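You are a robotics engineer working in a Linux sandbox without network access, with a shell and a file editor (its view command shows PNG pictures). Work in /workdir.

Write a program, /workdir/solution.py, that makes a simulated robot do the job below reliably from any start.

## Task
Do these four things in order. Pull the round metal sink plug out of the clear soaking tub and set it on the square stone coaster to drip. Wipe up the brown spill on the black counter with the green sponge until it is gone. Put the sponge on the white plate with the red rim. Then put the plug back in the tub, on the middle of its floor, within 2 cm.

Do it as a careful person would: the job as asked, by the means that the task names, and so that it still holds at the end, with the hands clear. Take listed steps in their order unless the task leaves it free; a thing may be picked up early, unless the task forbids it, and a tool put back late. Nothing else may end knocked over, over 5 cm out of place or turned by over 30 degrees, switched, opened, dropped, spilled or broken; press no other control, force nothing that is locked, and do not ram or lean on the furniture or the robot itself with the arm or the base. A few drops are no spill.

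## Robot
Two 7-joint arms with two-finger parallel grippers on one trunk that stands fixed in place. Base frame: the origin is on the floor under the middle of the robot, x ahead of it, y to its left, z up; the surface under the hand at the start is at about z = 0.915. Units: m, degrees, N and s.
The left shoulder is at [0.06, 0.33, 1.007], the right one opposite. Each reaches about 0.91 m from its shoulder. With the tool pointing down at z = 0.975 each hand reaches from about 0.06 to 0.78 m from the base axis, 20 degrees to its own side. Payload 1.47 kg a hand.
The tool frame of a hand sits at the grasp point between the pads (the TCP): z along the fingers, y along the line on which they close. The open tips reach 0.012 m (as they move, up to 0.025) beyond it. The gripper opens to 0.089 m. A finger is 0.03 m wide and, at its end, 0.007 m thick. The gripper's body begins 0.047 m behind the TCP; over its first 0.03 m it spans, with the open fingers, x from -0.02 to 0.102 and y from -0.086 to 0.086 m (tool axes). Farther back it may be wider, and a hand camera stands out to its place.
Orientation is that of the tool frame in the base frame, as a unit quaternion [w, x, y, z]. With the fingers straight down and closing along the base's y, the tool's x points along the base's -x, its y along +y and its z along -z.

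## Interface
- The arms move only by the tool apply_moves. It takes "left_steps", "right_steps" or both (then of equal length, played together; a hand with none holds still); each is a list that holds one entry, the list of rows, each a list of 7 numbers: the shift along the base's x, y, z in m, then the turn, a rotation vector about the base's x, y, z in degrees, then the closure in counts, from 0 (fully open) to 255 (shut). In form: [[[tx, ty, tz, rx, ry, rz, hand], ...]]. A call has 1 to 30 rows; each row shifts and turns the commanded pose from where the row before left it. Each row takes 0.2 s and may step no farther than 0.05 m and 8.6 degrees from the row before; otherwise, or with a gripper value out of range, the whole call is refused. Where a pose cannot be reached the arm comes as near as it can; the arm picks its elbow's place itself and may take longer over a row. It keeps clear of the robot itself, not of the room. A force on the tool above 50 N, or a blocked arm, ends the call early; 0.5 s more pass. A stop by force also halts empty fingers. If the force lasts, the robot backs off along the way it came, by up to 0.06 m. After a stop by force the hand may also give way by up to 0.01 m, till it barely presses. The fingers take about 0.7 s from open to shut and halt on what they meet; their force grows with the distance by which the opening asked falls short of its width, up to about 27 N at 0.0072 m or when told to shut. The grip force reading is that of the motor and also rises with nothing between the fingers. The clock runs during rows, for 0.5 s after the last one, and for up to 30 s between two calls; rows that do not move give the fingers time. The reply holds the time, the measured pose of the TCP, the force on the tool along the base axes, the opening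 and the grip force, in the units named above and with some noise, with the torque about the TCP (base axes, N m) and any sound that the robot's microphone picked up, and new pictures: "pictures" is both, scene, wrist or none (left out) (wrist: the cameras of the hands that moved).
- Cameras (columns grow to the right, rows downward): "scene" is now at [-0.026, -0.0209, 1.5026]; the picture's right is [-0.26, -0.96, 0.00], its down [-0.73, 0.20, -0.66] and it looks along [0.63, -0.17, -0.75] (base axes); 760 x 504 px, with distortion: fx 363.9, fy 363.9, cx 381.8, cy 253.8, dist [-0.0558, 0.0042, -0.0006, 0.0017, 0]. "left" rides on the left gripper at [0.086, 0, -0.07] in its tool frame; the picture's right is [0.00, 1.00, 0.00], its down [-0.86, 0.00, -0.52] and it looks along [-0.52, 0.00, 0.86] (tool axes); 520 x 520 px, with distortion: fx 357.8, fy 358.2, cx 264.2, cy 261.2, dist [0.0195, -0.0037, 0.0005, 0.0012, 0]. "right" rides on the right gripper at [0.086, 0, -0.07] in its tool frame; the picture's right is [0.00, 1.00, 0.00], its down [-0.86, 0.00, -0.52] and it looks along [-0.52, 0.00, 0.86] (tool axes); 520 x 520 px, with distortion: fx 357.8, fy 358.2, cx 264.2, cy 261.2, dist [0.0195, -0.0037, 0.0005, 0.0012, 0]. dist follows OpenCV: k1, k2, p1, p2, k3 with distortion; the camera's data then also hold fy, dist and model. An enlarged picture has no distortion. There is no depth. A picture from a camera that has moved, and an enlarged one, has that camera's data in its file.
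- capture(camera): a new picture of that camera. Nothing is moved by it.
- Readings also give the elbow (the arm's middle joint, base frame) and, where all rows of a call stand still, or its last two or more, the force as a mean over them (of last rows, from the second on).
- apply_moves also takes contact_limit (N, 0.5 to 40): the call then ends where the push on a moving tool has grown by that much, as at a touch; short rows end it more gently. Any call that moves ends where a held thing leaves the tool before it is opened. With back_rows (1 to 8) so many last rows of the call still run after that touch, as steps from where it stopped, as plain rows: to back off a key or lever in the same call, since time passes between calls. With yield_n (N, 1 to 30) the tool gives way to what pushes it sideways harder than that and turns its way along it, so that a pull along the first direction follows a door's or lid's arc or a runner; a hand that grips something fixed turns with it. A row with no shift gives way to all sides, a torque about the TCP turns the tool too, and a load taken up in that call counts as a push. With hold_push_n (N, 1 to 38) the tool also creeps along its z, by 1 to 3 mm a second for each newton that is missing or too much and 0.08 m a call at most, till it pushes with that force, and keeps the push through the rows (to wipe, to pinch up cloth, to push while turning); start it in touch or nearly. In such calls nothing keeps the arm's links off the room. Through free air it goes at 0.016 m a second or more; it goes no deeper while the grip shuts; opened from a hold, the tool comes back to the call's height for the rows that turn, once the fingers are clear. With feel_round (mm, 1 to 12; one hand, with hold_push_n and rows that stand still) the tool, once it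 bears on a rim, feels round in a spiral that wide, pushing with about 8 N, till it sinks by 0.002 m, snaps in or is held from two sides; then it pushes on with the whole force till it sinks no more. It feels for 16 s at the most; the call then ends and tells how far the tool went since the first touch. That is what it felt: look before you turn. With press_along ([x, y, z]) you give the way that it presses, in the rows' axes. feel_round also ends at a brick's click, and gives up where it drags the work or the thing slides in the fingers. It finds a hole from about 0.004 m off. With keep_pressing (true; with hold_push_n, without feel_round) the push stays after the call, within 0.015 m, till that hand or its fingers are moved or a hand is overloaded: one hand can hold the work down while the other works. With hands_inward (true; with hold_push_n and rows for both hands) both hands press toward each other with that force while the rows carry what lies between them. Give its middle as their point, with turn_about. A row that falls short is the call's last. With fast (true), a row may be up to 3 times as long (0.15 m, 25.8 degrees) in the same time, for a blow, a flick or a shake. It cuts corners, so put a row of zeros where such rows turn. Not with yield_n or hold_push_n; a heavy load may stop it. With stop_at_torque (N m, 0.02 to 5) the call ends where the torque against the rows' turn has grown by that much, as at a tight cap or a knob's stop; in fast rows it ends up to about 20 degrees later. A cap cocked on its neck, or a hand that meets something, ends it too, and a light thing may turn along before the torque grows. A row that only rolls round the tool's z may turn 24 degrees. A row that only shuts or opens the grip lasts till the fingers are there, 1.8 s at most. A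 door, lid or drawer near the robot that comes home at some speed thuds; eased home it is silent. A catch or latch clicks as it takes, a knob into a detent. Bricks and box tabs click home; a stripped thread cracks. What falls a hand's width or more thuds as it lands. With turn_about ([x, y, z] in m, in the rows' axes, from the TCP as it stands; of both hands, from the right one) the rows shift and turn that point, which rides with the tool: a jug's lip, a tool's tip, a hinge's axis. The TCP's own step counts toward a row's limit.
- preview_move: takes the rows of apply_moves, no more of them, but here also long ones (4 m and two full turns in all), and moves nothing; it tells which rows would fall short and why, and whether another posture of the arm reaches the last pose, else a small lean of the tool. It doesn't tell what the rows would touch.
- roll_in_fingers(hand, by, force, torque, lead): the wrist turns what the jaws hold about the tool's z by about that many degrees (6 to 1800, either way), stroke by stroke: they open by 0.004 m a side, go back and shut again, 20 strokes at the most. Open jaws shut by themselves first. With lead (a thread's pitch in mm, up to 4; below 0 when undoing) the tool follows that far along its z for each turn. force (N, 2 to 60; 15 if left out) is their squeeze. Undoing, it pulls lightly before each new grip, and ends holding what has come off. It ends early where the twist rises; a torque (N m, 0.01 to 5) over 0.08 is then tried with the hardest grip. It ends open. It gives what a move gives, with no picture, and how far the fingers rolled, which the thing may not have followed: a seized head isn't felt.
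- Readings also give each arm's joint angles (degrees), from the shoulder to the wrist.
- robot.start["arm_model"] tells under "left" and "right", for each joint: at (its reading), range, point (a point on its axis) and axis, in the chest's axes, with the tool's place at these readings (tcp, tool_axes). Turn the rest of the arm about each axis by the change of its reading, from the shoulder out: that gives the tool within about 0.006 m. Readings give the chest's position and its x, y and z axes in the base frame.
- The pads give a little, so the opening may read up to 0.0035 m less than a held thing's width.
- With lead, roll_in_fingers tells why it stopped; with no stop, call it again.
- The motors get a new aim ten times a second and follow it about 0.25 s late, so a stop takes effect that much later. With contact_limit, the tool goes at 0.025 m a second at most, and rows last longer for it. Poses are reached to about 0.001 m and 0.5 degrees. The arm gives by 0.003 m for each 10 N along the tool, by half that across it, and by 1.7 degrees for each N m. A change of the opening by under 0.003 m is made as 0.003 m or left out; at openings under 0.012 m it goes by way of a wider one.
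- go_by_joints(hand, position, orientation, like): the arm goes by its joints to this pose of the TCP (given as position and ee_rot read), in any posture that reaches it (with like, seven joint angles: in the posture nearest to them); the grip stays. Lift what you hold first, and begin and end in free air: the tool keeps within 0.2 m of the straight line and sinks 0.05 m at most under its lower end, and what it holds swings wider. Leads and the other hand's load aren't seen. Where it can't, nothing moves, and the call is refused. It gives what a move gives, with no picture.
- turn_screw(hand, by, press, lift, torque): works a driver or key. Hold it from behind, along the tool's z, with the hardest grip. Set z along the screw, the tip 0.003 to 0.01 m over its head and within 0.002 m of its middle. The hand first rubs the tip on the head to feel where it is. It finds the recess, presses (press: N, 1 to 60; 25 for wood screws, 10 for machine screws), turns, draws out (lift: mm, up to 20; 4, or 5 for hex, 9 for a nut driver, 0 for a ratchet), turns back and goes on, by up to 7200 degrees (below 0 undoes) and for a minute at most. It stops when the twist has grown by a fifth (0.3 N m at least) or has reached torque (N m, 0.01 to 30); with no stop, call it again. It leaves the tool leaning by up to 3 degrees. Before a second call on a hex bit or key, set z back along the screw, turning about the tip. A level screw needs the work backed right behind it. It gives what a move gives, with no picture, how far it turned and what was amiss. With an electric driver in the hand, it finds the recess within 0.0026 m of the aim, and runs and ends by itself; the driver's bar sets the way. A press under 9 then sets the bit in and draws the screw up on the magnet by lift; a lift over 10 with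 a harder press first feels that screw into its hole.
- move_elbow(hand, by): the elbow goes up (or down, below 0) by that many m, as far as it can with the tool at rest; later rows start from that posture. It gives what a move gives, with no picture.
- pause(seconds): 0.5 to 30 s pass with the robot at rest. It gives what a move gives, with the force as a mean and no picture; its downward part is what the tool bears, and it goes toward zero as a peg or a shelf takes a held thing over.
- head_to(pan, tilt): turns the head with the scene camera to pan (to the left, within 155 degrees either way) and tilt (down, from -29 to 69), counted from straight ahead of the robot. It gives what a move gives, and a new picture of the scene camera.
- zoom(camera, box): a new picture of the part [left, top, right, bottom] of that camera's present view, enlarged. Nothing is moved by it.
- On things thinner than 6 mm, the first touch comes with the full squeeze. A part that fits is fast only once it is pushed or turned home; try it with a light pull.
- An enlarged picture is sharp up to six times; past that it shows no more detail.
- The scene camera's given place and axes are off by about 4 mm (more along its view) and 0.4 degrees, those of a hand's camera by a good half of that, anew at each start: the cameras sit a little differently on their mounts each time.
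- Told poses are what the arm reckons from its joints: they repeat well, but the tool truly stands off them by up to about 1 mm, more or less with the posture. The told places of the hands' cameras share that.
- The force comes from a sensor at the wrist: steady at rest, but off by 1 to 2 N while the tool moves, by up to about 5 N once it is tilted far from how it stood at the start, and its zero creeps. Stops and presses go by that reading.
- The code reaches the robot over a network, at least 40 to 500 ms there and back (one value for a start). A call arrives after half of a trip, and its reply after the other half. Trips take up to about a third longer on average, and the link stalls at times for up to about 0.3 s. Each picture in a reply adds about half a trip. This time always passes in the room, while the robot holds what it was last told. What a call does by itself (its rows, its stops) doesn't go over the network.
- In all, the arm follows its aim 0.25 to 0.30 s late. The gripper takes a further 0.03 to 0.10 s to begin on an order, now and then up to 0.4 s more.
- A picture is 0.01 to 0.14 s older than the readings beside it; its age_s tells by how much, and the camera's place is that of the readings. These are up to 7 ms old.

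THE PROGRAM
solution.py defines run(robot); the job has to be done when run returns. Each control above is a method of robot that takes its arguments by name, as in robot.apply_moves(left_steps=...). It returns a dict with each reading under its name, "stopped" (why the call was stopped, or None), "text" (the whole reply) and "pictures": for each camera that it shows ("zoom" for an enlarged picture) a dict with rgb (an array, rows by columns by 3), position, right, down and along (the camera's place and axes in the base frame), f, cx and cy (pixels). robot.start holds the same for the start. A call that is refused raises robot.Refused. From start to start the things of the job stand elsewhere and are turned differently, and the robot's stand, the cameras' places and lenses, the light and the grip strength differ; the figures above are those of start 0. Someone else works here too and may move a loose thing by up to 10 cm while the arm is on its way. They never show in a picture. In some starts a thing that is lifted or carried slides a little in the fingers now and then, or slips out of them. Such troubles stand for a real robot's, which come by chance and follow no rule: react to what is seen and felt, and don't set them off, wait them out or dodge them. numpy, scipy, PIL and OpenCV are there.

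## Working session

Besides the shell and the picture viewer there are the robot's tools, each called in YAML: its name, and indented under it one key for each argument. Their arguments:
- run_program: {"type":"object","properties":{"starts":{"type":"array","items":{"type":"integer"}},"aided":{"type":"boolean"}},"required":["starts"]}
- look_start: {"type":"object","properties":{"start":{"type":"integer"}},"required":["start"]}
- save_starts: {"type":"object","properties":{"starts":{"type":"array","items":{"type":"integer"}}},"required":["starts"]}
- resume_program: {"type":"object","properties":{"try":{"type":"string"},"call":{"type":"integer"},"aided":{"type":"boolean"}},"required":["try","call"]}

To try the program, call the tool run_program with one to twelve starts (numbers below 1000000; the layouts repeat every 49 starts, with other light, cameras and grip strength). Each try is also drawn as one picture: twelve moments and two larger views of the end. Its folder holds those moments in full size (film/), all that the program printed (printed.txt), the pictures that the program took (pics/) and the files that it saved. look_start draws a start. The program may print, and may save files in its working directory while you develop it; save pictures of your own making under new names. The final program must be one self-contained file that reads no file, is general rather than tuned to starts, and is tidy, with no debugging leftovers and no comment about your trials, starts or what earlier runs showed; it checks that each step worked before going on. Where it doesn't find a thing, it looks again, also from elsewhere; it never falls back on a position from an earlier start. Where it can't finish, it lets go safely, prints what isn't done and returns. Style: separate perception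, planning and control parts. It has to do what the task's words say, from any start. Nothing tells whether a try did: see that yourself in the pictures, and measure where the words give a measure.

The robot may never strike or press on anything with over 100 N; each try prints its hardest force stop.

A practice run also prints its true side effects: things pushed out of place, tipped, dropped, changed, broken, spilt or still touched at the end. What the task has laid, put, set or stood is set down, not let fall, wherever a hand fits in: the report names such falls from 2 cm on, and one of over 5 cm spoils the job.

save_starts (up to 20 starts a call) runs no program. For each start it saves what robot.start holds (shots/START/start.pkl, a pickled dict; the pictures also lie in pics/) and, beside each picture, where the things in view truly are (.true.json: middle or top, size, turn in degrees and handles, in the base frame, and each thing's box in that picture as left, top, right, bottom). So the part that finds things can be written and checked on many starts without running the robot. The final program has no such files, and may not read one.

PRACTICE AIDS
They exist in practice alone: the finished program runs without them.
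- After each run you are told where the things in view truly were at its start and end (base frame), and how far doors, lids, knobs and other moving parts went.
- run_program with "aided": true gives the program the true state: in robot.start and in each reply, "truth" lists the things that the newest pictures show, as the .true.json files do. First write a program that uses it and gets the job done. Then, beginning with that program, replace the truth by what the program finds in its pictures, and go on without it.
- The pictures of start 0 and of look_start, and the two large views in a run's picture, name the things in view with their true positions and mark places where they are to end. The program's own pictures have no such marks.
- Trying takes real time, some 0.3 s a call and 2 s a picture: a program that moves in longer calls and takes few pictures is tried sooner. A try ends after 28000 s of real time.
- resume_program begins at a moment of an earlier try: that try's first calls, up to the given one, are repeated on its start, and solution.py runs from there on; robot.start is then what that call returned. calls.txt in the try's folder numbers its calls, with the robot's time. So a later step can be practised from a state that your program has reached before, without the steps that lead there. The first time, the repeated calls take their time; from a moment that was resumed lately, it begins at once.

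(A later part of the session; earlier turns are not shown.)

```bash
cd /workdir; cat src/p1_perc.py
```

```text
# ======================================================================================
# Perception
# ======================================================================================

class Chart:
    """A raster over the counter: rows run along x, columns along y."""

    def __init__(self, low, high, cell):
        self.low, self.cell = np.array(low, float), cell
        axes = [np.arange(a, b + cell / 2, cell) for a, b in zip(low, high)]
        self.xy = np.stack(np.meshgrid(*axes, indexing="ij"), axis=-1)
        self.shape = self.xy.shape[:2]

    @classmethod
    def around(cls, centre, half, cell):
        half = np.ceil(half / cell) * cell
        return cls(np.asarray(centre) - half, np.asarray(centre) + half, cell)

    def index(self, xy):
        cells = np.round((np.asarray(xy) - self.low) / self.cell).astype(int)
        cells = np.clip(cells, 0, np.array(self.shape) - 1)
        return cells[..., 0], cells[..., 1]

    def marked(self, points):
        mask = np.zeros(self.shape, bool)
        mask[self.index(points)] = True
        return mask

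    def gap_to(self, mask):
        """Distance from each cell to the nearest cell of the mask."""
        if not mask.any():
            return np.full(self.shape, np.inf)
        return ndimage.distance_transform_edt(~mask) * self.cell


class View:
    """One picture, from `offset` beside its told place; `blockers` are convex point sets that hide things."""

    def __init__(self, picture, blockers=(), offset=0.0):
        self.picture, self.blockers = picture, blockers
        self.position = np.asarray(picture["position"], float) + offset
        self.camera = {**picture, "position": self.position}
        self.rgb = np.asarray(picture["rgb"], np.float32)
        self.clear = np.ones(self.rgb.shape[:2], np.float32)
        for points in blockers:
            pixels = project(self.camera, points, distort=False)
            pixels = np.clip(pixels[np.isfinite(pixels).all(axis=1)], -2e4, 2e4)
            if len(pixels) > 2:
                cv2.fillConvexPoly(self.clear, cv2.convexHull(pixels.astype(np.int32)), 0.0)

    def flatten(self, chart, z):
        """The picture as it falls on the level plane at z, and which cells it shows."""
        points = np.dstack([chart.xy, np.full(chart.shape, z)])
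        pixels = np.nan_to_num(project(self.camera, points), nan=-9.0).astype(np.float32)
        middle = points[chart.shape[0] // 2, chart.shape[1] // 2]
        pixels_per_cell = chart.cell * self.camera["f"] / np.linalg.norm(middle - self.position)
        rgb = cv2.GaussianBlur(self.rgb, (0, 0), max(0.5, 0.35 * pixels_per_cell))
        flat = cv2.remap(rgb, pixels, None, cv2.INTER_LINEAR, borderMode=cv2.BORDER_REPLICATE)
        return flat, cv2.remap(self.clear, pixels, None, cv2.INTER_LINEAR) > 0.99

    def shows(self, thing):
        chart = Chart.around(thing.xy, MODELS[thing.name].radius, 0.005)
        return self.flatten(chart, thing.foot)[1][thing.gap(chart.xy) < 0].mean() > 0.8


def project(camera, points, distort=True):
    """Pixels of base-frame points; NaN for those behind the camera."""
    offset = np.asarray(points, float) - np.asarray(camera["position"])
    depth = offset @ np.asarray(camera["along"])
    depth = np.where(depth > 0.005, depth, np.nan)
    x = offset @ np.asarray(camera["right"]) / depth
    y = offset @ np.asarray(camera["down"]) / depth
    if distort and camera.get("dist") is not None:
        k1, k2, p1, p2, k3 = camera["dist"]
        r2 = x * x + y * y
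        gain = np.where(r2 < 3.0, 1 + k1 * r2 + k2 * r2 ** 2 + k3 * r2 ** 3, np.nan)
        x, y = (x * gain + 2 * p1 * x * y + p2 * (r2 + 2 * x * x),
                y * gain + 2 * p2 * x * y + p1 * (r2 + 2 * y * y))
    return np.stack([camera["f"] * x + camera["cx"],
                     camera.get("fy", camera["f"]) * y + camera["cy"]], axis=-1)


# ---- Colours: each gives 0..1 for how well a cell fits ----

def white_balance(view):
    """Gains (1 or more, so that white stays white) that take out a camera's cast, judged by the counter's stone."""
    rgb, seen = view.flatten(Chart((0.25, -0.35), (0.80, 0.45), 0.005), COUNTER_Z)
    level = rgb.max(axis=-1)
    stone = seen & (level < 100) & (np.ptp(rgb, axis=-1) < 0.55 * level)
    if stone.sum() < 500:
        return np.ones(3)
    cast = np.log(np.median(rgb[stone], axis=0) / COUNTER_BLACK)
    cast = np.clip(cast - cast.mean(), -0.15, 0.15)
    return np.exp(0.85 * (cast.max() - cast))


def warmth(rgb):
    """Saturation toward red, and hue from red (0) to yellow (1)."""
    r, g, b = np.moveaxis(rgb, -1, 0)
    return (r - b) / (r + 1), (g - b) / np.maximum(r - b, 1)


def green(rgb):
    r, g, b = np.moveaxis(rgb, -1, 0)
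    return ramp((g - np.maximum(r, b)) / (g + 1), 0.05, 0.14) * ramp(g, 28, 45)


def red(rgb):
    saturation, hue = warmth(rgb)
    return ramp(saturation, 0.15, 0.30) * ramp(hue, 0.36, 0.24) * ramp(rgb[..., 0], 55, 80)


def white(rgb):
    return ramp(rgb.min(axis=-1), 90, 130) * ramp(warmth(rgb)[0], 0.42, 0.33)


def tan(rgb):
    saturation, hue = warmth(rgb)
    washed_out = 0.15 * ramp(rgb[..., 0], 195, 235)
    return (ramp(saturation + washed_out, 0.19, 0.27) * ramp(saturation, 0.60, 0.50) * ramp(saturation, 0.04, 0.10)
            * ramp(hue, 0.28, 0.38) * ramp(rgb[..., 0], 100, 140))


def brown(rgb):
    saturation, hue = warmth(rgb)
    return (ramp(saturation, 0.12, 0.24) * ramp(hue, 0.25, 0.35) * ramp(hue, 0.95, 0.80)
            * ramp(rgb[..., 0] - rgb[..., 2], 25, 45))


def blue(rgb):
    r, g, b = np.moveaxis(rgb, -1, 0)
    return ramp((b - r) / (b + 15), 0.02, 0.25) * ramp(b - g, -2, 6)


def coloured(rgb):
    return np.maximum(green(rgb), ramp(warmth(rgb)[0], 0.25, 0.40) * ramp(rgb[..., 0], 70, 100))


def unlike_steel(rgb):
    return np.maximum(coloured(rgb), ramp(rgb.max(axis=-1), 95, 70) * ramp(rgb[..., 2] - rgb[..., 0], 8, 0))


def unlike_water(rgb):
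    return np.maximum(coloured(rgb), ramp(rgb[..., 0], 150, 190) * ramp(rgb[..., 2] - rgb[..., 0], 15, 0))


def tint(rgb, sample):
    """Colour apart from the counter's black and the lamps' glare, as they are in the sampled cells.

    A length of 1 is the most that the bare counter shows.
    """
    colours = rgb[sample] if sample.any() else rgb.reshape(-1, 3)
    level = colours.max(axis=-1)
    black = np.median(colours[level <= np.percentile(level, 40)], axis=0)
    shiny = (level > 100) & (level < CLIPPED) & (np.ptp(colours, axis=-1) < 0.3 * level)
    glare = np.maximum(np.median(colours[shiny], axis=0) - black, 1.0) if shiny.mean() > 0.01 else np.ones(3)
    glare /= np.linalg.norm(glare)
    uncut = black + ((rgb - black) / glare).max(axis=-1, keepdims=True) * glare
    rgb = np.where(rgb > CLIPPED, uncut, rgb)
    shine = ((rgb - black) @ glare)[..., None]
    return (rgb - black - shine * glare) / (7.5 + 0.0375 * np.abs(shine))


def wet(rgb, valid):
    """The valid cells that are brown, even if glare makes them pale."""
    r, _, b = np.moveaxis(tint(rgb, valid), -1, 0)
    return valid & (r - b > 0.8) & ((brown(rgb) > 0.5) | (rgb.min(axis=-1) > 100))


def edge_field(rgb):
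    """Edge direction as a doubled angle, so that dark-on-light and light-on-dark count alike."""
    level = cv2.GaussianBlur(np.log(rgb + 25), (0, 0), 0.8)
    dx, dy = np.gradient(level, axis=(0, 1))
    xx, yy, xy = (dx * dx).sum(-1), (dy * dy).sum(-1), (dx * dy).sum(-1)
    strength = xx + yy + 0.05 ** 2
    return (xx - yy) / strength, 2 * xy / strength


# ---- Shapes, as signed distances (negative inside) ----

def disc(radius):
    return lambda p: np.linalg.norm(p, axis=-1) - radius


def box(size, corner=0.0):
    def signed(p):
        q = np.abs(p) - (np.asarray(size) / 2 - corner)
        return np.linalg.norm(np.maximum(q, 0), axis=-1) + np.minimum(q.max(axis=-1), 0) - corner
    return signed


Edge = namedtuple("Edge", "weight shape height")
Tint = namedtuple("Tint", "weight shape heights colour inner outer")  # colour within a band of the shape
Model = namedtuple("Model", "outline height radius symmetry least features")
Least = namedtuple("Least", "expected elsewhere")  # the score that counts as a sighting

MODELS = {
    "plug": Model(disc(PLUG_RADIUS), PLUG_HEIGHT, 0.04, 0, Least(0.41, 0.47), [
        Edge(0.35, disc(PLUG_RADIUS), 0.003),
        Edge(0.30, disc(0.0273), 0.0055),
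        Edge(0.35, disc(KNOB_RADIUS), 0.019),
        Tint(-0.35, disc(0.027), (0.0055,), unlike_steel, -0.014, -0.002)]),
    "tub": Model(box(TUB_SIZE, 0.01), TUB_HEIGHT, 0.10, 180, Least(0.42, 0.47), [
        Edge(0.20, box((0.138, 0.108), 0.016), 0.059),
        Edge(0.30, box((0.134, 0.104), 0.004), 0.023),
        Edge(0.30, box((0.136, 0.106), 0.004), 0.0),
        Tint(0.25, box((0.134, 0.104)), (0.023,), blue, -0.02, -0.002),
        Tint(-0.25, box((0.134, 0.104)), (0.0, 0.023), blue, 0.003, 0.012),
        Tint(-0.30, box((0.134, 0.104)), (0.023,), unlike_water, -0.06, -0.002)]),
    "coaster": Model(box(COASTER_SIZE), COASTER_HEIGHT, 0.09, 90, Least(0.50, 0.67), [
        Edge(0.50, box(COASTER_SIZE), COASTER_HEIGHT),
        Tint(0.50, box(COASTER_SIZE), (COASTER_HEIGHT,), tan, -0.012, -0.002),
        Tint(-0.50, box(COASTER_SIZE), (0.0, COASTER_HEIGHT), tan, 0.003, 0.013)]),
    "sponge": Model(box(SPONGE_SIZE, 0.005), SPONGE_HEIGHT, 0.08, 180, Least(0.45, 0.51), [
        Tint(0.50, box(SPONGE_SIZE, 0.005), (0.006, 0.028), green, -0.05, 0.0),
        Tint(0.50, box(SPONGE_SIZE, 0.005), (0.006, 0.028), green, -0.007, 0.0),
        Tint(-1.0, box(SPONGE_SIZE, 0.005), (0.006, 0.028), green, 0.002, 0.011)]),
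    "plate": Model(disc(PLATE_RADIUS), PLATE_HEIGHT, 0.11, 0, Least(0.45, 0.50), [
        Edge(0.30, disc(PLATE_RADIUS), 0.019),
        Tint(0.40, disc(0.085), (0.017,), red, -0.003, 0.003),
        Tint(0.30, disc(0.070), (0.012,), white, -0.008, 0.003),
        Tint(-0.40, disc(0.070), (0.012,), red, -0.008, 0.003)]),
}


@dataclass
class Thing:
    name: str
    xy: np.ndarray
    yaw: float          # of the long side
    foot: float         # z of what it stands on
    score: float = 0.0
    doubt: float = 0.0  # how far from here it may be while it is lost

    def gap(self, points):
        """Distance of points from its outline, negative inside."""
        return MODELS[self.name].outline(turned(np.asarray(points) - self.xy, -self.yaw))


def feature_layers(view, chart, feature, foot):
    """What a view holds for one feature: its evidence layers, and where they are valid."""
    if isinstance(feature, Edge):
        rgb, seen = view.flatten(chart, foot + feature.height)
        seen = ndimage.binary_erosion(seen, iterations=2)
        return [layer * seen for layer in edge_field(rgb)], seen
    flats = [view.flatten(chart, foot + height) for height in feature.heights]
    seen = np.all([seen for _, seen in flats], axis=0)
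    return [np.min([feature.colour(rgb) for rgb, _ in flats], axis=0) * seen], seen


def feature_kernels(feature, radius, yaw, cell):
    """The kernels to go with a feature's layers, and the feature's own weighting of cells."""
    signed = feature.shape(turned(Chart.around((0, 0), radius, cell).xy, -yaw))
    if isinstance(feature, Tint):
        cover = ramp(signed - feature.inner, -cell / 2, cell / 2) * ramp(feature.outer - signed, -cell / 2, cell / 2)
        cover /= cover.sum()
        return [cover], cover
    cover = ramp(np.abs(signed), cell, 0)
    cover /= cover.sum()
    dx, dy = np.gradient(signed)
    normal = 2 * np.arctan2(dy, dx)
    return [cover * np.cos(normal), cover * np.sin(normal)], cover


def correlate(layer, kernel):
    return cv2.filter2D(layer.astype(np.float32), -1, kernel.astype(np.float32), borderType=cv2.BORDER_CONSTANT)


def best_match(view, name, foot, low, high, cell, yaws):
    model = MODELS[name]
    chart = Chart(np.asarray(low) - model.radius, np.asarray(high) + model.radius, cell)
    outside = ((chart.xy < low) | (chart.xy > high)).any(axis=-1)
    evidence = [feature_layers(view, chart, feature, foot) for feature in model.features]
    best = None
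    for yaw in yaws:
        score = np.zeros(chart.shape)
        for feature, (layers, seen) in zip(model.features, evidence):
            kernels, cover = feature_kernels(feature, model.radius, yaw, cell)
            fit = sum(correlate(layer, kernel) for layer, kernel in zip(layers, kernels))
            score += feature.weight * fit / np.maximum(correlate(seen, cover), 0.55)
        score[outside] = -1
        peak = np.unravel_index(score.argmax(), chart.shape)
        if best is None or score[peak] > best.score:
            best = Thing(name, chart.xy[peak], yaw, foot, float(score[peak]))
    return best


def match(view, name, foot, low, high):
    """The best fit within a rectangle, first rough and then fine."""
    symmetry = MODELS[name].symmetry
    cell = 0.0015 if name == "plug" else 0.003
    rough = best_match(view, name, foot, low, high, cell, np.arange(0, max(symmetry, 1), 7.5))
    yaws = rough.yaw + np.arange(-6, 6.1, 1.5) if symmetry else [0.0]
    fine = best_match(view, name, foot, rough.xy - 0.008, rough.xy + 0.008, cell / 2, yaws)
    return replace(fine, score=max(fine.score, rough.score))


def find(view, name, near=None, within=0.13, foot=COUNTER_Z):
    """The thing as the view shows it, near a place or anywhere on the counter, or None."""
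    least = MODELS[name].least
    if near is None:
        windows = [(WORK_LOW, WORK_HIGH, least.elsewhere)]
    else:
        windows = [(near - within, near + within, least.elsewhere), (near - 0.012, near + 0.012, least.expected)]
    for low, high, enough in windows:
        thing = match(view, name, foot, low, high)
        if thing.score >= enough:
            return thing
    return None


def find_moved(view, last):
    """The thing at a new place, if the view fits that clearly better than its last place; else None."""
    if not view.shows(last):
        return None
    yaws = last.yaw + np.array([-5.0, 0.0, 5.0])
    stayed = best_match(view, last.name, last.foot, last.xy - 0.009, last.xy + 0.009, 0.0015, yaws)
    thing = find(view, last.name, last.xy, foot=last.foot)
    return thing if thing and thing.score > stayed.score + 0.1 else None


def depth_error(view, thing):
    """How much farther along its view than told the camera must be for the thing to look its size."""
    def fit(depth):
        trial = View(view.picture, view.blockers, depth * np.asarray(view.picture["along"]))
        return best_match(trial, thing.name, thing.foot, thing.xy - 0.008, thing.xy + 0.008, 0.0012, [thing.yaw]).score

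    return max(np.linspace(-0.018, 0.018, 13), key=fit)


def regions(mask):
    labels, count = ndimage.label(mask)
    return [labels == k for k in range(1, count + 1)]


def covered_by(view, chart, things, margin):
    """Cells of the counter that the things stand on or hide from this view."""
    covered = np.zeros(chart.shape, bool)
    for thing in things:
        top = thing.foot + MODELS[thing.name].height
        for z in np.linspace(COUNTER_Z, top, 6):
            share = (z - COUNTER_Z) / (view.position[2] - COUNTER_Z)
            covered |= thing.gap(chart.xy + share * (view.position[:2] - chart.xy)) < margin
    return covered


@dataclass
class Patch:
    """A brown patch; `evenness` is the share of it that has its usual colour."""
    points: np.ndarray
    saturation: float
    evenness: float

    @property
    def middle(self):
        return self.points.mean(axis=0)

    def is_puddle(self):
        """Seen clear of glare, a puddle is a deep brown, and too flat to have light and shade."""
        return 0.48 < self.saturation < 0.82 and self.evenness > 0.65


def find_patches(view, chart, things):
    """Brown patches of a puddle's size, the deepest in colour first."""
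    rgb, seen = view.flatten(chart, COUNTER_Z)
    mask = wet(rgb, seen & ~covered_by(view, chart, things, 0.008))
    mask = ndimage.binary_fill_holes(ndimage.binary_closing(mask))
    patches = []
    for region in regions(ndimage.binary_opening(mask, iterations=max(1, round(0.003 / chart.cell)))):
        points = chart.xy[region]
        if 0.001 < len(points) * chart.cell ** 2 < 0.02 and np.ptp(points, axis=0).max() < 0.2:
            usual = np.median(rgb[region], axis=0)
            alike = np.abs(rgb[region] - usual).max(axis=-1) < 0.15 * usual[0]
            patches.append(Patch(points, warmth(usual)[0], alike.mean()))
    return sorted(patches, key=lambda patch: -patch.saturation)


def browner(rgb, other, valid):
    """By what share of a puddle's tint one picture is browner than another, exposure and shadows aside."""
    if valid.sum() < 200:
        return np.zeros(valid.shape)
    rgb, other = (cv2.GaussianBlur(picture, (0, 0), 1.5) for picture in (rgb, other))
    terms = np.dstack([other, other[..., 1] ** 2 / 255, np.ones(valid.shape)])
    alike = valid
    for _ in range(4):
        change = rgb - terms @ np.linalg.lstsq(terms[alike], rgb[alike], rcond=None)[0]
        size = np.linalg.norm(change, axis=-1)
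        alike = valid & (size <= 2.5 * np.median(size[valid]))
    excess = change[..., 0] - change[..., 2] - 0.7 * np.abs(change[..., 1])
    plain = ndimage.binary_opening(valid & (excess > max(2.0, 3 * np.median(size[valid]))))
    return plain * np.minimum(excess / 100, 1.0)


@dataclass
class Terrain:
    """The counter: how far each cell lies inside its edge, and where unnamed things stand."""
    chart: Chart
    inside: np.ndarray
    clutter: np.ndarray


def map_terrain(view, things, spill):
    chart = Chart(WORK_LOW, WORK_HIGH, 0.005)
    rgb, seen = view.flatten(chart, COUNTER_Z)
    known = covered_by(view, chart, things, 0.012) | (chart.gap_to(chart.marked(spill)) < 0.02)
    near = np.linalg.norm(chart.xy - np.mean([thing.xy for thing in things], axis=0), axis=-1) < 0.3
    plain = np.linalg.norm(tint(rgb, seen & near & ~known), axis=-1) < 1
    stretches = regions(ndimage.binary_opening(plain & seen, iterations=2))
    bare = np.any([stretch for stretch in stretches if (stretch & known).any()] or stretches, axis=0)
    counter = np.zeros(chart.shape, np.uint8)
    cv2.fillConvexPoly(counter, cv2.convexHull(np.argwhere(bare)[:, ::-1].astype(np.int32)), 1)
    inside = chart.gap_to(counter == 0)
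    clutter = ~(plain | known) & seen & (inside > 0.03)
    clutter = ndimage.binary_opening(ndimage.binary_closing(clutter), iterations=2)
    for region in regions(clutter):
        clutter[region] = region.sum() * chart.cell ** 2 > 0.0025
    return Terrain(chart, inside, clutter)


class Mess:
    """What may be left of the spill: `dirt` falls where the sponge rubs and rises where brown is seen."""

    def __init__(self, spill):
        self.middle = spill.mean(axis=0)
        self.chart = Chart.around(self.middle, 0.20, 0.002)
        self.puddles = self.visible = self.chart.marked(spill)
        self.dirt = self.spread(self.puddles, 0.022)
        self.extent = self.dirt > 0
        self.last = None
        self.rounds = 0

    def area(self, cells):
        return cells.sum() * self.chart.cell ** 2

    def spread(self, cells, margin):
        """The cells, and less so those that the sponge may push liquid onto."""
        gap = self.chart.gap_to(cells)
        return np.where(gap < 0.004, 1.0, 0.2 * (gap < margin))

    def wiped(self, wipe):
        self.dirt = wipe.left
        self.rounds += 1

    def inspect(self, view, things):
        """Adds puddles, what has been smeared since the last look, and a tenth of what has been taken up."""
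        rgb, seen = view.flatten(self.chart, COUNTER_Z)
        near = np.linalg.norm(self.chart.xy - self.middle, axis=-1) < 0.14
        valid = seen & near & ~covered_by(view, self.chart, things, 0.010)
        credible = self.extent | (brown(rgb) > 0.5)
        self.puddles = ndimage.binary_opening(wet(rgb, valid) & credible, np.ones((3, 3)))
        self.dirt = np.maximum(self.dirt, self.spread(self.puddles, 0.012))
        if self.last:
            before, both = self.last[0], valid & self.last[1]
            smeared, taken = browner(rgb, before, both), browner(before, rgb, both)
            self.dirt = np.maximum(self.dirt, ndimage.maximum_filter(np.maximum(smeared, 0.1 * taken), 5))
            if self.rounds:
                self.visible = self.puddles | (smeared > TRACE)
        self.last = rgb, valid

    def room_beside(self, thing):
        """How far the sponge can keep off a thing and still cover all the brown that shows."""
        nearest = thing.gap(self.chart.xy[self.visible]).min(initial=1.0)
        return np.clip(nearest - 0.008, 0.003, 0.014)

    def gone(self):
        return not self.puddles.any() and self.area(self.dirt > TRACE) < 1e-4
```

```bash
cd /workdir; sed -n 1,360p src/p3_ctrl.py
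```

```text
# ======================================================================================
# Control
# ======================================================================================

TRAVEL_Z = 1.05                 # an empty hand passes over everything at this height
PARKED = {"left": Pose(np.array([0.20, 0.58, 1.23]), 0.0), "right": Pose(np.array([0.20, -0.60, 1.23]), 0.0)}
SPONGE_GRIP = 0.040
WIPE_FORCE, DRAG_FORCE = 6.0, 4.0
DRAIN_TIME = 6.0
HIGH_Z = COUNTER_Z + 0.052      # a load is lifted above this only on a sound grip
NUDGES = (0.0, 0.004, -0.004)   # narrow fingers may land on the knob; further attempts aim to either side
ATTEMPTS, WIPE_ROUNDS, REGRIPS = 20, 6, 5


class Setback(Exception):
    """Something went wrong that a fresh look and another attempt may put right."""


class Lost(Setback):
    """A thing is not where it was thought to be."""

    def __init__(self, name):
        super().__init__(f"the {name} is not where it was last seen")
        self.name = name


class Stuck(Exception):
    """The job cannot go on."""


class Arms:
    """Turns poses into rows, and keeps the newest readings."""

    def __init__(self, robot):
        self.robot = robot
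        self.readings = robot.start
        self.closure = {"left": 0, "right": 0}

    def read(self, hand, name):
        return self.readings[f"{hand}_{name}"]

    def pose(self, hand):
        position = np.array(self.read(hand, "position"))
        w, x, y, z = self.read(hand, "ee_rot")
        axes = Rotation.from_quat([x, y, z, w]).as_matrix()
        along = axes[:, 2]
        lean = unit(bearing(along)) * np.degrees(np.arctan2(np.hypot(*along[:2]), -along[2]))
        side = Pose(position, 0.0, lean).axes.T @ axes[:, 0]
        twist = self.read(hand, "joint angles")[6] * SIDE[hand]
        return Pose(position, nearest_turn(-bearing(side), outward(hand, position) + twist), lean)

    def rows(self, hand, poses, step, least=1):
        rows, last = [], self.pose(hand)
        for goal in poses:
            turn = abs(goal.facing - last.facing) + np.linalg.norm(goal.lean - last.lean)
            count = int(np.ceil(max(np.linalg.norm(goal.position - last.position) / step, turn / 8.0, least)))
            stages = [last.toward(goal, k / count) for k in range(count + 1)]
            for a, b in zip(stages, stages[1:]):
                spin = Rotation.from_matrix(b.axes @ a.axes.T).as_rotvec(degrees=True)
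                rows.append([*(b.position - a.position).tolist(), *spin.tolist(), self.closure[hand]])
            last = goal
        return rows

    def play(self, rows, **options):
        """Runs the rows of one or both hands; returns why they were stopped, or None."""
        for first in range(0, max(map(len, rows.values())), 30):
            steps = {f"{hand}_steps": [rows[hand][first:first + 30]] for hand in rows}
            self.readings = self.robot.apply_moves(**steps, **options)
            if self.readings["stopped"]:
                break
        return self.readings["stopped"]

    def move(self, hand, poses, step=0.04):
        """A move through free air."""
        stopped = self.play({hand: self.rows(hand, poses, step)})
        if stopped or np.linalg.norm(self.pose(hand).position - poses[-1].position) > 0.012:
            raise Setback(f"the {hand} hand did not arrive: {stopped or 'out of reach'}")

    def feel(self, hand, pose, force):
        """A slow move that ends at a touch; returns how far it fell short of the pose."""
        self.play({hand: self.rows(hand, [pose], 0.003)}, contact_limit=force)
        return float(np.linalg.norm(self.pose(hand).position - pose.position))

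    def rub(self, hand, poses, force):
        """Follows the poses' x and y while pressing down; returns why it was stopped, or None."""
        rows = [[row[0], row[1], 0, 0, 0, 0, row[6]] for row in self.rows(hand, poses, 0.05)]
        return self.play({hand: rows}, hold_push_n=force)

    def drag(self, hand, poses, force):
        """Follows the poses while pressing straight down; returns why it was stopped, or None."""
        return self.play({hand: self.rows(hand, poses, 0.012)}, hold_push_n=force, press_along=[0, 0, -1])

    def aim_fingers(self, hand, opening):
        self.closure[hand] = int(round(255 * np.clip(1 - opening / FULL_OPENING, 0, 1)))

    def grip(self, hand, opening):
        self.aim_fingers(hand, opening)
        self.play({hand: [[0, 0, 0, 0, 0, 0, self.closure[hand]]] * 2})

    def rest(self, seconds):
        self.readings = self.robot.pause(seconds=seconds)

    def travel(self, hand, goal):
        """Takes an empty hand to the goal, over the top of everything."""
        here = self.pose(hand)
        way = [goal]
        if distance(here.position, goal.position) > 0.04 or abs(here.facing - goal.facing) > 20:
            ends = [end.backed(max(0.0, TRAVEL_Z - end.position[2]) / -end.axes[2, 2]) for end in (here, goal)]
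            way = ends + way
        self.move(hand, [leaned_to_reach(hand, pose) for pose in way])

    def is_parked(self, hand):
        return np.linalg.norm(self.pose(hand).position - PARKED[hand].position) < 0.02

    def park(self, hand):
        if not self.is_parked(hand):
            here = self.pose(hand)
            lifted = leaned_to_reach(hand, here.backed(max(0.0, 1.12 - here.position[2])))
            self.move(hand, [lifted, PARKED[hand]])

    def park_both(self):
        """Swings both hands apart at once, from the poses that they start in."""
        count = max(len(self.rows(hand, [PARKED[hand]], 0.04)) for hand in PARKED)
        self.play({hand: self.rows(hand, [PARKED[hand]], 0.04, count) for hand in PARKED})


class Cameras:
    """Takes views, with the robot's own parts and its load marked as blockers."""

    def __init__(self, robot, arms):
        self.robot, self.arms = robot, arms
        self.pictures = dict(robot.start["pictures"])
        self.gains = {camera: white_balance(View(picture, self.blockers(camera, None)))
                      for camera, picture in self.pictures.items()}
        self.head_errors = []
        self.depth_errors = {hand: [] for hand in SIDE}
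        self.mounts = {}
        for hand in SIDE:
            pose, picture = arms.pose(hand), self.pictures[hand]
            self.mounts[hand] = {key: np.asarray(picture[key]) @ pose.axes for key in ("right", "down", "along")}
            self.mounts[hand]["position"] = pose.to_tool(picture["position"])

    def turn_head(self, pan, tilt):
        self.pictures["scene"] = self.robot.head_to(pan=pan, tilt=tilt)["pictures"]["scene"]
        return self.view("scene", self.pictures["scene"], None)

    def blockers(self, camera, load):
        found = []
        for hand in SIDE:
            pose = self.arms.pose(hand)
            found += [pose.to_base(finger) for finger in finger_points(self.arms.read(hand, "gripper_width"))]
            if load and load.hand == hand:
                found.append(pose.to_base(load.foot + 1.15 * (load.hull - load.foot)))
            if camera == "scene":
                joints = [SHOULDER[hand], np.array(self.arms.read(hand, "elbow")),
                          pose.backed(WRIST_BACK).position, pose.backed(0.08).position]
                ball = 0.085 * np.vstack([np.eye(3), -np.eye(3)])
                found += [np.vstack([a + ball, b + ball]) for a, b in zip(joints, joints[1:])]
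        return found

    def compare(self, by_head, by_hand):
        """Learns the head camera's error from a place that a hand's camera has seen from close by."""
        if distance(by_head, by_hand) < 0.028:
            self.head_errors.append([*(by_hand - by_head), 0.0])

    def gauge(self, hand, view, thing):
        """Learns the error of a hand's camera along its view from the size of a thing."""
        self.depth_errors[hand].append(depth_error(view, thing))

    def view(self, camera, picture, load):
        if camera == "scene":
            offset = np.median(self.head_errors or [0.0], axis=0)
        else:
            offset = np.median(self.depth_errors[camera] or [0.0]) * np.asarray(picture["along"])
        balanced = {**picture, "rgb": np.minimum(picture["rgb"] * self.gains[camera], 255)}
        return View(balanced, self.blockers(camera, load), offset)

    def whole(self, camera, load=None):
        return self.view(camera, self.robot.capture(camera=camera)["pictures"][camera], load)

    def close_up(self, camera, xy, half, load=None):
        """An enlarged view of the counter round xy."""
        lens = dict(self.pictures[camera])
        if camera in self.mounts:
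            pose = self.arms.pose(camera)
            lens.update({key: pose.axes @ axis for key, axis in self.mounts[camera].items()})
            lens["position"] += pose.position
        ring = [np.asarray(xy) + half * unit(angle) for angle in range(0, 360, 30)]
        pixels = project(lens, prism(ring, COUNTER_Z, COUNTER_Z + 0.04), distort=False)
        size = np.array(lens["rgb"].shape[1::-1])
        pixels = np.clip(pixels[np.isfinite(pixels).all(axis=1)], 0, size)
        if len(pixels) == 0 or np.ptp(pixels, axis=0).min() < 20:
            return self.whole(camera, load)
        frame = [int(edge) for edge in (*pixels.min(axis=0), *pixels.max(axis=0))]
        return self.view(camera, self.robot.zoom(camera=camera, box=frame)["pictures"]["zoom"], load)


def vantage(hand, xy, height):
    """A pose from which the hand's camera looks straight down on xy, where there is least glare."""
    facing = outward(hand, xy)
    return Pose(np.array([*(xy - 0.04 * unit(facing)), COUNTER_Z + height]), facing, 24.0 * unit(facing))


class Job:
    def __init__(self, robot):
        self.robot = robot
        self.arms = Arms(robot)
        self.cameras = Cameras(robot, self.arms)
        self.things = {}
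        self.surveyed = {}
        self.load = None
        self.terrain = None
        self.spill = None
        self.narrow_attempts = self.regrips = 0

    # ---- Finding things ----

    def others(self, *names):
        return [thing for name, thing in self.things.items() if name not in names]

    def spot(self, view, name, near=None, within=0.13):
        """Looks for a thing in a view, at the height of what it stands on."""
        movable = name in ("plug", "sponge")
        foot = support_z(self.others(name), near) if movable and near is not None else COUNTER_Z
        thing = find(view, name, near, within, foot)
        if thing and movable and support_z(self.others(name), thing.xy) != foot:
            thing = find(view, name, thing.xy, 0.015, support_z(self.others(name), thing.xy))
        return thing

    def base_of(self, name):
        """The tub, coaster or plate that the plug or the sponge lies well inside, or None."""
        under = [t.name for t in self.others("plug", "sponge") if t.gap(self.things[name].xy) < -0.02]
        return under[0] if under else None

    def note(self, thing):
        """Takes in a thing's new place; what lies on it has gone along."""
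        for name in {"plug", "sponge"} & set(self.things):
            if self.base_of(name) == thing.name:
                shift = thing.xy - self.things[thing.name].xy
                self.things[name] = replace(self.things[name], xy=self.things[name].xy + shift)
        self.things[thing.name] = thing

    def update(self, hand, view, name):
        """Takes a thing's place from a hand's view, if that shows it."""
        thing = self.spot(view, name, self.things[name].xy)
        if thing:
            self.note(thing)
            self.cameras.gauge(hand, view, thing)
            if name in self.surveyed:
                self.cameras.compare(self.surveyed.pop(name), thing.xy)
        return thing

    def look(self, hand, name, base=None):
        """Finds a thing and its base with the hand's camera; returns how far it is from its last place."""
        last = self.things[name]
        half = max(MODELS[name].radius, 0.085)
        missing = [base, name] if base else [name]
        for take in (lambda: self.cameras.close_up(hand, last.xy, half, self.load),
                     lambda: self.cameras.whole(hand, self.load)):
            view = take()
            while missing and self.update(hand, view, missing[0]):
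                missing.pop(0)
            if not missing:
                return distance(self.things[name].xy, last.xy)
        raise Lost(missing[0])

    def review(self):
        """Notes, from the head, which of the larger things have been moved."""
        view = self.cameras.whole("scene", self.load)
        for name in ("tub", "coaster", "plate", "sponge"):
            thing = find_moved(view, self.things[name]) if name in self.things else None
            if thing:
                self.note(thing)

    def clear_view(self):
        """Takes the hands out of the head's view of the counter; a load stays low over it."""
        for hand in SIDE:
            if self.load and self.load.hand == hand:
                x, y = self.spill.mean(axis=0)
                self.carry(np.array([x - 0.03, SIDE[hand] * (abs(y) + 0.19)]), self.arms.pose(hand).facing)
            else:
                self.arms.park(hand)

    def search_views(self, near=None):
        """Views of the counter: from above a thing's last place, from the head, then from the free hands."""
        if near is not None and not self.load:
            hand = min(SIDE, key=lambda hand: strain(hand, [near], TRAVEL_Z))
            self.use(hand)
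            self.arms.travel(hand, vantage(hand, np.clip(near, (0.30, -0.40), (0.70, 0.40)), 0.22))
            yield self.cameras.whole(hand)
        self.clear_view()
        yield self.cameras.whole("scene", self.load)
        for hand, side in SIDE.items():
            if not (self.load and self.load.hand == hand):
                for x, y in ((0.56, 0.10), (0.38, 0.10), (0.40, 0.32), (0.62, 0.30)):
                    self.arms.travel(hand, vantage(hand, np.array([x, side * y]), 0.26))
                    yield self.cameras.whole(hand, self.load)
                self.arms.park(hand)

    def search(self, name):
        """Looks over the whole counter for a thing."""
        self.things[name].doubt = 0.10
        for view in self.search_views(self.things[name].xy):
            thing = self.spot(view, name)
            if thing:
                self.note(thing)
                return
        if not self.load:
            raise Stuck(f"the {name} is nowhere to be seen")
        self.set_aside({self.load.hand})
        self.search(name)

    def survey(self):
        self.arms.park_both()
        overview = self.cameras.turn_head(0.0, 52.0)
        for name in ("plate", "coaster", "sponge", "tub"):
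            self.things[name] = thing = match(overview, name, COUNTER_Z, WORK_LOW, WORK_HIGH)
            if thing.score >= MODELS[name].least.elsewhere:
                self.surveyed[name] = thing.xy
            else:
                self.search(name)
        tub = self.things["tub"]
        closer = self.cameras.close_up("scene", tub.xy, 0.13)
        self.things["plug"] = self.spot(closer, "plug", tub.xy, 0.05) or replace(tub, name="plug", score=0.0)
        self.spill = self.search_spill(overview)
        self.terrain = map_terrain(overview, self.others(), self.spill)

    def search_spill(self, overview):
        """Looks from straight above at each brown patch within reach, till one proves to be a puddle."""
        chart, tried = Chart(WORK_LOW, WORK_HIGH, 0.003), []
        for view in chain([overview], self.search_views()):
            for patch in find_patches(view, chart, self.others()):
                effort, hand = min((strain(hand, [patch.middle], COUNTER_Z + 0.03), hand) for hand in SIDE)
                if effort > 0 or any(distance(patch.middle, xy) < 0.02 for xy in tried):
                    continue
                tried.append(patch.middle)
                self.use(hand)
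                self.arms.travel(hand, vantage(hand, patch.middle, 0.18))
                below = find_patches(self.cameras.whole(hand), Chart.around(patch.middle, 0.15, 0.002), self.others())
                for puddle in filter(Patch.is_puddle, below):
                    if view is overview:
                        self.cameras.compare(patch.middle, puddle.middle)
                    return puddle.points
                self.arms.park(hand)
        raise Stuck("the spill is nowhere to be seen")

    # ---- Taking, carrying and setting down ----

    def use(self, hand):
        self.arms.park("right" if hand == "left" else "left")

    def close_in(self, hand, name, grasp_for):
        """Brings the open hand near a thing in two stages, looking again at each; returns the grasp."""
        self.use(hand)
        for _ in range(4):
            self.arms.travel(hand, grasp_for(self.things[name]).backed(0.11))
            if self.look(hand, name, self.base_of(name)) > 0.025:
                continue
            self.arms.travel(hand, grasp_for(self.things[name]).backed(0.05))
            if self.look(hand, name) < 0.012:
```

```bash
cd /workdir; sed -n 361,700p src/p3_ctrl.py
```

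```text
                grasp = grasp_for(self.things[name])
                self.arms.travel(hand, grasp.backed(0.05))
                return grasp
        raise Lost(name)

    def holding(self):
        hand = self.load.hand
        opening = self.arms.read(hand, "gripper_width")
        if self.load.name == "plug":
            return 0.012 < opening < 0.030
        return self.arms.read(hand, "finger_force") > 2.5

    def unload(self):
        """Notes the load as lying under the hand."""
        load, self.load = self.load, None
        pose = self.arms.pose(load.hand)
        xy = load.place(pose)[0]
        self.things[load.name] = Thing(load.name, xy, pose.facing, support_z(self.others(), xy))
        return load

    def check_load(self):
        if self.load and not self.holding():
            raise Setback(f"the {self.unload().name} is not in the fingers")

    def seat(self):
        """Where the hand's camera sees the held plug, in tool axes; the place shifts when the plug slides."""
        pose = self.arms.pose(self.load.hand)
        foot = pose.to_base(self.load.foot)
        plug = match(self.cameras.whole(self.load.hand), "plug", foot[2], foot[:2] - 0.014, foot[:2] + 0.014)
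        return pose.to_tool([*plug.xy, foot[2]])

    def check_seat(self):
        """Sets down a plug that has slid in the fingers, for a new grip."""
        self.check_load()
        load = self.load
        if load.seat is None or self.regrips >= REGRIPS or distance(self.seat(), load.seat) < 0.0025:
            return
        self.regrips += 1
        xy = load.place(self.arms.pose(load.hand))[0]
        if self.things["tub"].gap(xy) < 0:
            self.set_down(xy, support_z(self.others(), xy))
        else:
            self.set_aside({load.hand})
        raise Setback("the plug has slid in the fingers")

    def take(self, hand, name, grasp, opening):
        short = self.arms.feel(hand, grasp, 4.0)
        if short > 0.012:
            raise Setback(f"the fingers met something above the {name}")
        if self.arms.readings["stopped"]:
            self.arms.move(hand, [self.arms.pose(hand).backed(0.002)])
        moved = find_moved(self.cameras.whole(hand), self.things[name]) if name == "sponge" else None
        if moved and moved.score > 0.7:
            self.note(moved)
            raise Setback("the sponge does not lie between the fingers")
        self.arms.grip(hand, opening)
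        self.load = Load.taken(hand, self.things.pop(name), self.arms.pose(hand))
        self.check_load()

    def take_plug(self, goal):
        z = COUNTER_Z + 0.042
        hand = min(SIDE, key=lambda hand: strain(hand, [self.things["plug"].xy, goal], z))
        self.arms.aim_fingers(hand, PLUG_OPENING)

        def grasp_for(plug):
            lean = max(lean_needed(hand, xy, z + 0.01) for xy in (plug.xy, goal))
            return plug_grasp(hand, plug, lean, self.things["tub"])

        grasp = self.close_in(hand, "plug", grasp_for)
        tub = self.things["tub"]
        if rim_room(grasp, tub) < 0.006:
            grasp = replace(grasp, position=grasp.to_base([0, NUDGES[self.narrow_attempts % len(NUDGES)], 0]))
            self.narrow_attempts += 1
            self.arms.move(hand, [grasp.backed(0.05)])
            self.arms.grip(hand, NARROW_OPENING)
        self.take(hand, "plug", grasp, 0.0)
        self.narrow_attempts = 0
        self.load.seat = self.seat()
        if tub.gap(grasp.position[:2]) < 0 < tub.gap(goal):
            self.drain()

    def drain(self):
        """Holds the plug just over the water, so that it does not leave a trail on the counter."""
        load, tub = self.load, self.things["tub"]
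        here = self.arms.pose(load.hand)
        poses = [load.pose_at(xy, tub.foot + 0.043, here.facing) for xy in (load.place(here)[0], tub.xy)]
        try:
            self.arms.move(load.hand, poses, 0.01)
            self.arms.rest(DRAIN_TIME)
        finally:
            self.check_load()

    def take_sponge(self, goal, slack):
        """Takes the sponge with plumb fingers, in a hand that gets to the goal with at most `slack` of lean.

        Where no hand can do both, the sponge is first slid to, or set down at, a place between.
        """
        z = COUNTER_Z + 0.034
        for _ in range(5):
            xy = self.things["sponge"].xy
            able = [hand for hand in SIDE if lean_needed(hand, goal, z + 0.01) <= slack]
            carrier = min(able or SIDE, key=lambda hand: strain(hand, [xy, goal], z))
            hand = carrier if lean_needed(carrier, xy, z) < 4 else min(SIDE, key=lambda h: strain(h, [xy], z))
            self.arms.aim_fingers(hand, FULL_OPENING)
            grasp = self.close_in(hand, "sponge", lambda sponge: sponge_approach(hand, sponge))
            if too_far_to_grasp(hand, self.things["sponge"]):
                self.draw_in(hand, grasp)
                continue
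            self.take(hand, "sponge", grasp, SPONGE_GRIP)
            if hand == carrier and np.linalg.norm(grasp.lean) < 4.5:
                return
            self.set_aside({hand, carrier})
        raise Setback("the sponge could not be brought within easy reach")

    def place_for(self, name, hands, near):
        spot = free_spot(self.terrain, self.others(name), self.spill, near, hands)
        if spot is None:
            raise Stuck("there is no free place on the counter")
        return spot

    def draw_in(self, hand, press):
        """Slides the sponge, with the fingertips on its top, to a place where the hand can grasp it."""
        sponge = self.things["sponge"]
        spot = self.place_for("sponge", {hand}, sponge.xy)
        route = plan_route(self.terrain, self.others("sponge"), SPONGE_RADIUS, sponge.xy, spot)
        self.arms.grip(hand, NARROW_OPENING)
        self.arms.move(hand, [leaned_to_reach(hand, press.raised(0.012))], 0.02)
        self.arms.feel(hand, press.raised(-0.012), 3.0)
        if not self.arms.readings["stopped"]:
            raise Setback("the fingertips did not meet the sponge")
        stopped = self.arms.drag(hand, [sponge_press(hand, xy) for xy in resampled(route[:, :2], 0.012)], DRAG_FORCE)
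        if stopped:
            raise Setback(f"the sliding was stopped: {stopped}")
        self.note(replace(sponge, xy=spot))
        self.arms.move(hand, [leaned_to_reach(hand, self.arms.pose(hand).backed(0.05))], 0.02)

    def set_aside(self, hands):
        pose = self.arms.pose(self.load.hand)
        spot = self.place_for(self.load.name, hands, self.load.place(pose)[0])
        turn = outward(self.load.hand, spot) - outward(self.load.hand, pose.position)
        self.carry(spot, pose.facing + turn)
        self.set_down(spot, COUNTER_Z)

    def carry(self, goal, facing):
        """Takes the load over the goal, as low as is safe."""
        load = self.load
        here = self.arms.pose(load.hand)
        start, lowest = load.place(here)
        route = plan_route(self.terrain, self.others(), load.radius, start, goal)
        route = np.vstack([route[:-1:4], route[-1:]])
        facings = np.linspace(here.facing, facing, len(route))
        poses = [load.pose_at(point[:2], point[2], turn) for point, turn in zip(route, facings)]
        high = np.flatnonzero(route[:, 2] > HIGH_Z)
        climb = high[0] if len(high) and lowest < HIGH_Z else None
        cuts = sorted({0, 1, climb or 0, len(poses)})
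        try:
            for first, end in zip(cuts, cuts[1:]):
                if first == climb:
                    self.check_seat()
                if first or route[0, 2] > lowest + 0.003:
                    self.arms.move(load.hand, poses[first:end], 0.025 if first else 0.015)
                    self.check_load()
        finally:
            self.check_load()

    def set_down(self, xy, z):
        """Lowers the load till it rests at height z, lets go and backs off."""
        load, hand = self.load, self.load.hand
        facing = self.arms.pose(hand).facing
        self.arms.feel(hand, load.pose_at(xy, z - 0.012, facing), 3.0)
        self.check_load()
        pose = self.arms.pose(hand)
        if load.place(pose)[1] > z + 0.025:
            raise Setback(f"the {load.name} met something on its way down")
        self.release()

    def release(self):
        load = self.unload()
        self.arms.grip(load.hand, PLUG_OPENING if load.name == "plug" else FULL_OPENING)
        self.arms.move(load.hand, [leaned_to_reach(load.hand, self.arms.pose(load.hand).backed(0.11))], 0.02)

    def deliver(self, base, tolerance):
        """Sets the load on the middle of the coaster, plate or tub, and sees that it is there."""
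        name, hand = self.load.name, self.load.hand
        self.review()
        for _ in range(4):
            goal = self.things[base].xy
            self.carry(goal, outward(hand, goal))
            if self.look(hand, base) < 0.02:
                break
        else:
            raise Lost(base)
        goal = self.things[base].xy
        self.carry(goal, self.arms.pose(hand).facing)
        self.set_down(goal, support_z(self.others(), goal))
        self.look(hand, name, base)
        off = distance(self.things[name].xy, self.things[base].xy)
        if off > tolerance:
            raise Setback(f"the {name} lies {100 * off:.1f} cm from the middle of the {base}")

    def persist(self, attempt):
        """Repeats an attempt till it goes through, searching for whatever gets lost."""
        missing = None
        for _ in range(ATTEMPTS):
            try:
                if missing:
                    self.search(missing)
                    missing = None
                return attempt()
            except Lost as lost:
                print(f"Looking again: {lost}.")
                missing = lost.name
            except Setback as setback:
                print(f"Trying again: {setback}.")
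        raise Stuck("too many attempts failed")

    # ---- The four steps ----

    def put_plug(self, base, tolerance):
        def attempt():
            if not self.load:
                self.take_plug(self.things[base].xy)
            self.deliver(base, tolerance)

        self.regrips = 0
        self.persist(attempt)

    def put_sponge(self):
        def attempt():
            goal = self.things["plate"].xy
            if self.load and lean_needed(self.load.hand, goal, COUNTER_Z + 0.044) > 21:
                self.set_aside(set(SIDE))
            if not self.load:
                self.take_sponge(goal, 21)
            self.deliver("plate", 0.03)

        self.persist(attempt)

    def wipe_spill(self):
        mess = Mess(self.spill)

        def attempt():
            if not self.load:
                self.take_sponge(mess.middle, 0.0)
            while True:
                self.clear_view()
                self.review()
                mess.inspect(self.cameras.close_up("scene", mess.middle, 0.16, self.load), self.others())
                if mess.gone() or mess.rounds == WIPE_ROUNDS:
                    return
                self.wipe_once(mess)

        self.persist(attempt)
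        if mess.area(mess.puddles) > 2e-4:
            raise Stuck("some of the spill does not come off")

    def wipe_once(self, mess):
        load, hand, chart = self.load, self.load.hand, mess.chart
        ground = self.terrain.chart.index(chart.xy)
        beyond = np.linalg.norm(chart.xy - SHOULDER[hand][:2], axis=-1) > PLUMB_MOST + SPONGE_SIZE[1] / 2
        low = beyond | (self.terrain.inside[ground] < 0.005)
        tall = self.terrain.clutter[ground]
        for thing in self.others():
            if MODELS[thing.name].height > 0.04:
                tall = tall | (thing.gap(chart.xy) < max(0.008, mess.room_beside(thing)))
            else:
                low = low | (thing.gap(chart.xy) < mess.room_beside(thing))
        mess.dirt[chart.gap_to(low | tall) < 0.006] = 0.0
        ahead = outward(hand, mess.middle)
        facing = self.arms.pose(hand).facing
        facings = sorted(ahead + np.arange(-90, 90, 10), key=lambda turn: abs(turn - facing))
        wipe = plan_wipe(chart, mess.dirt, low, tall, facings)
        if wipe is None:
            raise Stuck("there is no room to wipe")
        self.carry(wipe.path[0], wipe.facing)
        self.arms.feel(hand, load.pose_at(wipe.path[0], COUNTER_Z - 0.01, wipe.facing), 3.0)
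        self.check_load()
        if load.place(self.arms.pose(hand))[1] > COUNTER_Z + 0.010:
            self.release()
            raise Setback("the sponge has sagged in the fingers")
        poses = [load.pose_at(xy, COUNTER_Z, wipe.facing) for xy in resampled(wipe.path, 0.02)[1:]]
        stopped = self.arms.rub(hand, poses, WIPE_FORCE)
        self.check_load()
        if stopped:
            raise Setback(f"the wiping was stopped: {stopped}")
        mess.wiped(wipe)

    def check_result(self):
        """A last look with the hands away; what has been moved since is put right."""
        self.clear_view()
        self.review()
        if distance(self.things["sponge"].xy, self.things["plate"].xy) > 0.04:
            self.put_sponge()
            self.clear_view()
        view = self.cameras.close_up("scene", self.things["tub"].xy, 0.13)
        tub, plug = (self.spot(view, name, self.things[name].xy, 0.05) for name in ("tub", "plug"))
        if tub and plug and distance(plug.xy, tub.xy) > 0.017:
            self.things["plug"] = plug
            self.put_plug("tub", 0.010)

    # ---- The whole ----

    def let_go(self):
        """Sets down what is held, as gently as can be, and takes the hands away."""
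        try:
            if self.load:
                self.set_aside({self.load.hand})
        except (Setback, Stuck, self.robot.Refused):
            if self.load:
                pose = self.arms.pose(self.load.hand)
                self.arms.feel(self.load.hand, pose.raised(COUNTER_Z + 0.02 - pose.position[2]), 3.0)
                self.release()
        for hand in SIDE:
            self.arms.park(hand)

    def work(self):
        steps = [("finding the things", lambda: self.persist(self.survey)),
                 ("setting the plug on the coaster", lambda: self.put_plug("coaster", 0.014)),
                 ("wiping up the spill", self.wipe_spill),
                 ("putting the sponge on the plate", self.put_sponge),
                 ("putting the plug back in the tub", lambda: self.put_plug("tub", 0.010)),
                 ("checking the result", self.check_result)]
        for number, (title, step) in enumerate(steps):
            try:
                step()
                print(f"Done: {title}.")
            except (Setback, Stuck, self.robot.Refused) as trouble:
                print(f"Not done: {', '.join(title for title, _ in steps[number:])} ({trouble}).")
                break
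        try:
            self.let_go()
        except (Setback, self.robot.Refused) as trouble:
            print(f"The hands could not be parked: {trouble}.")


def run(robot):
    Job(robot).work()
```

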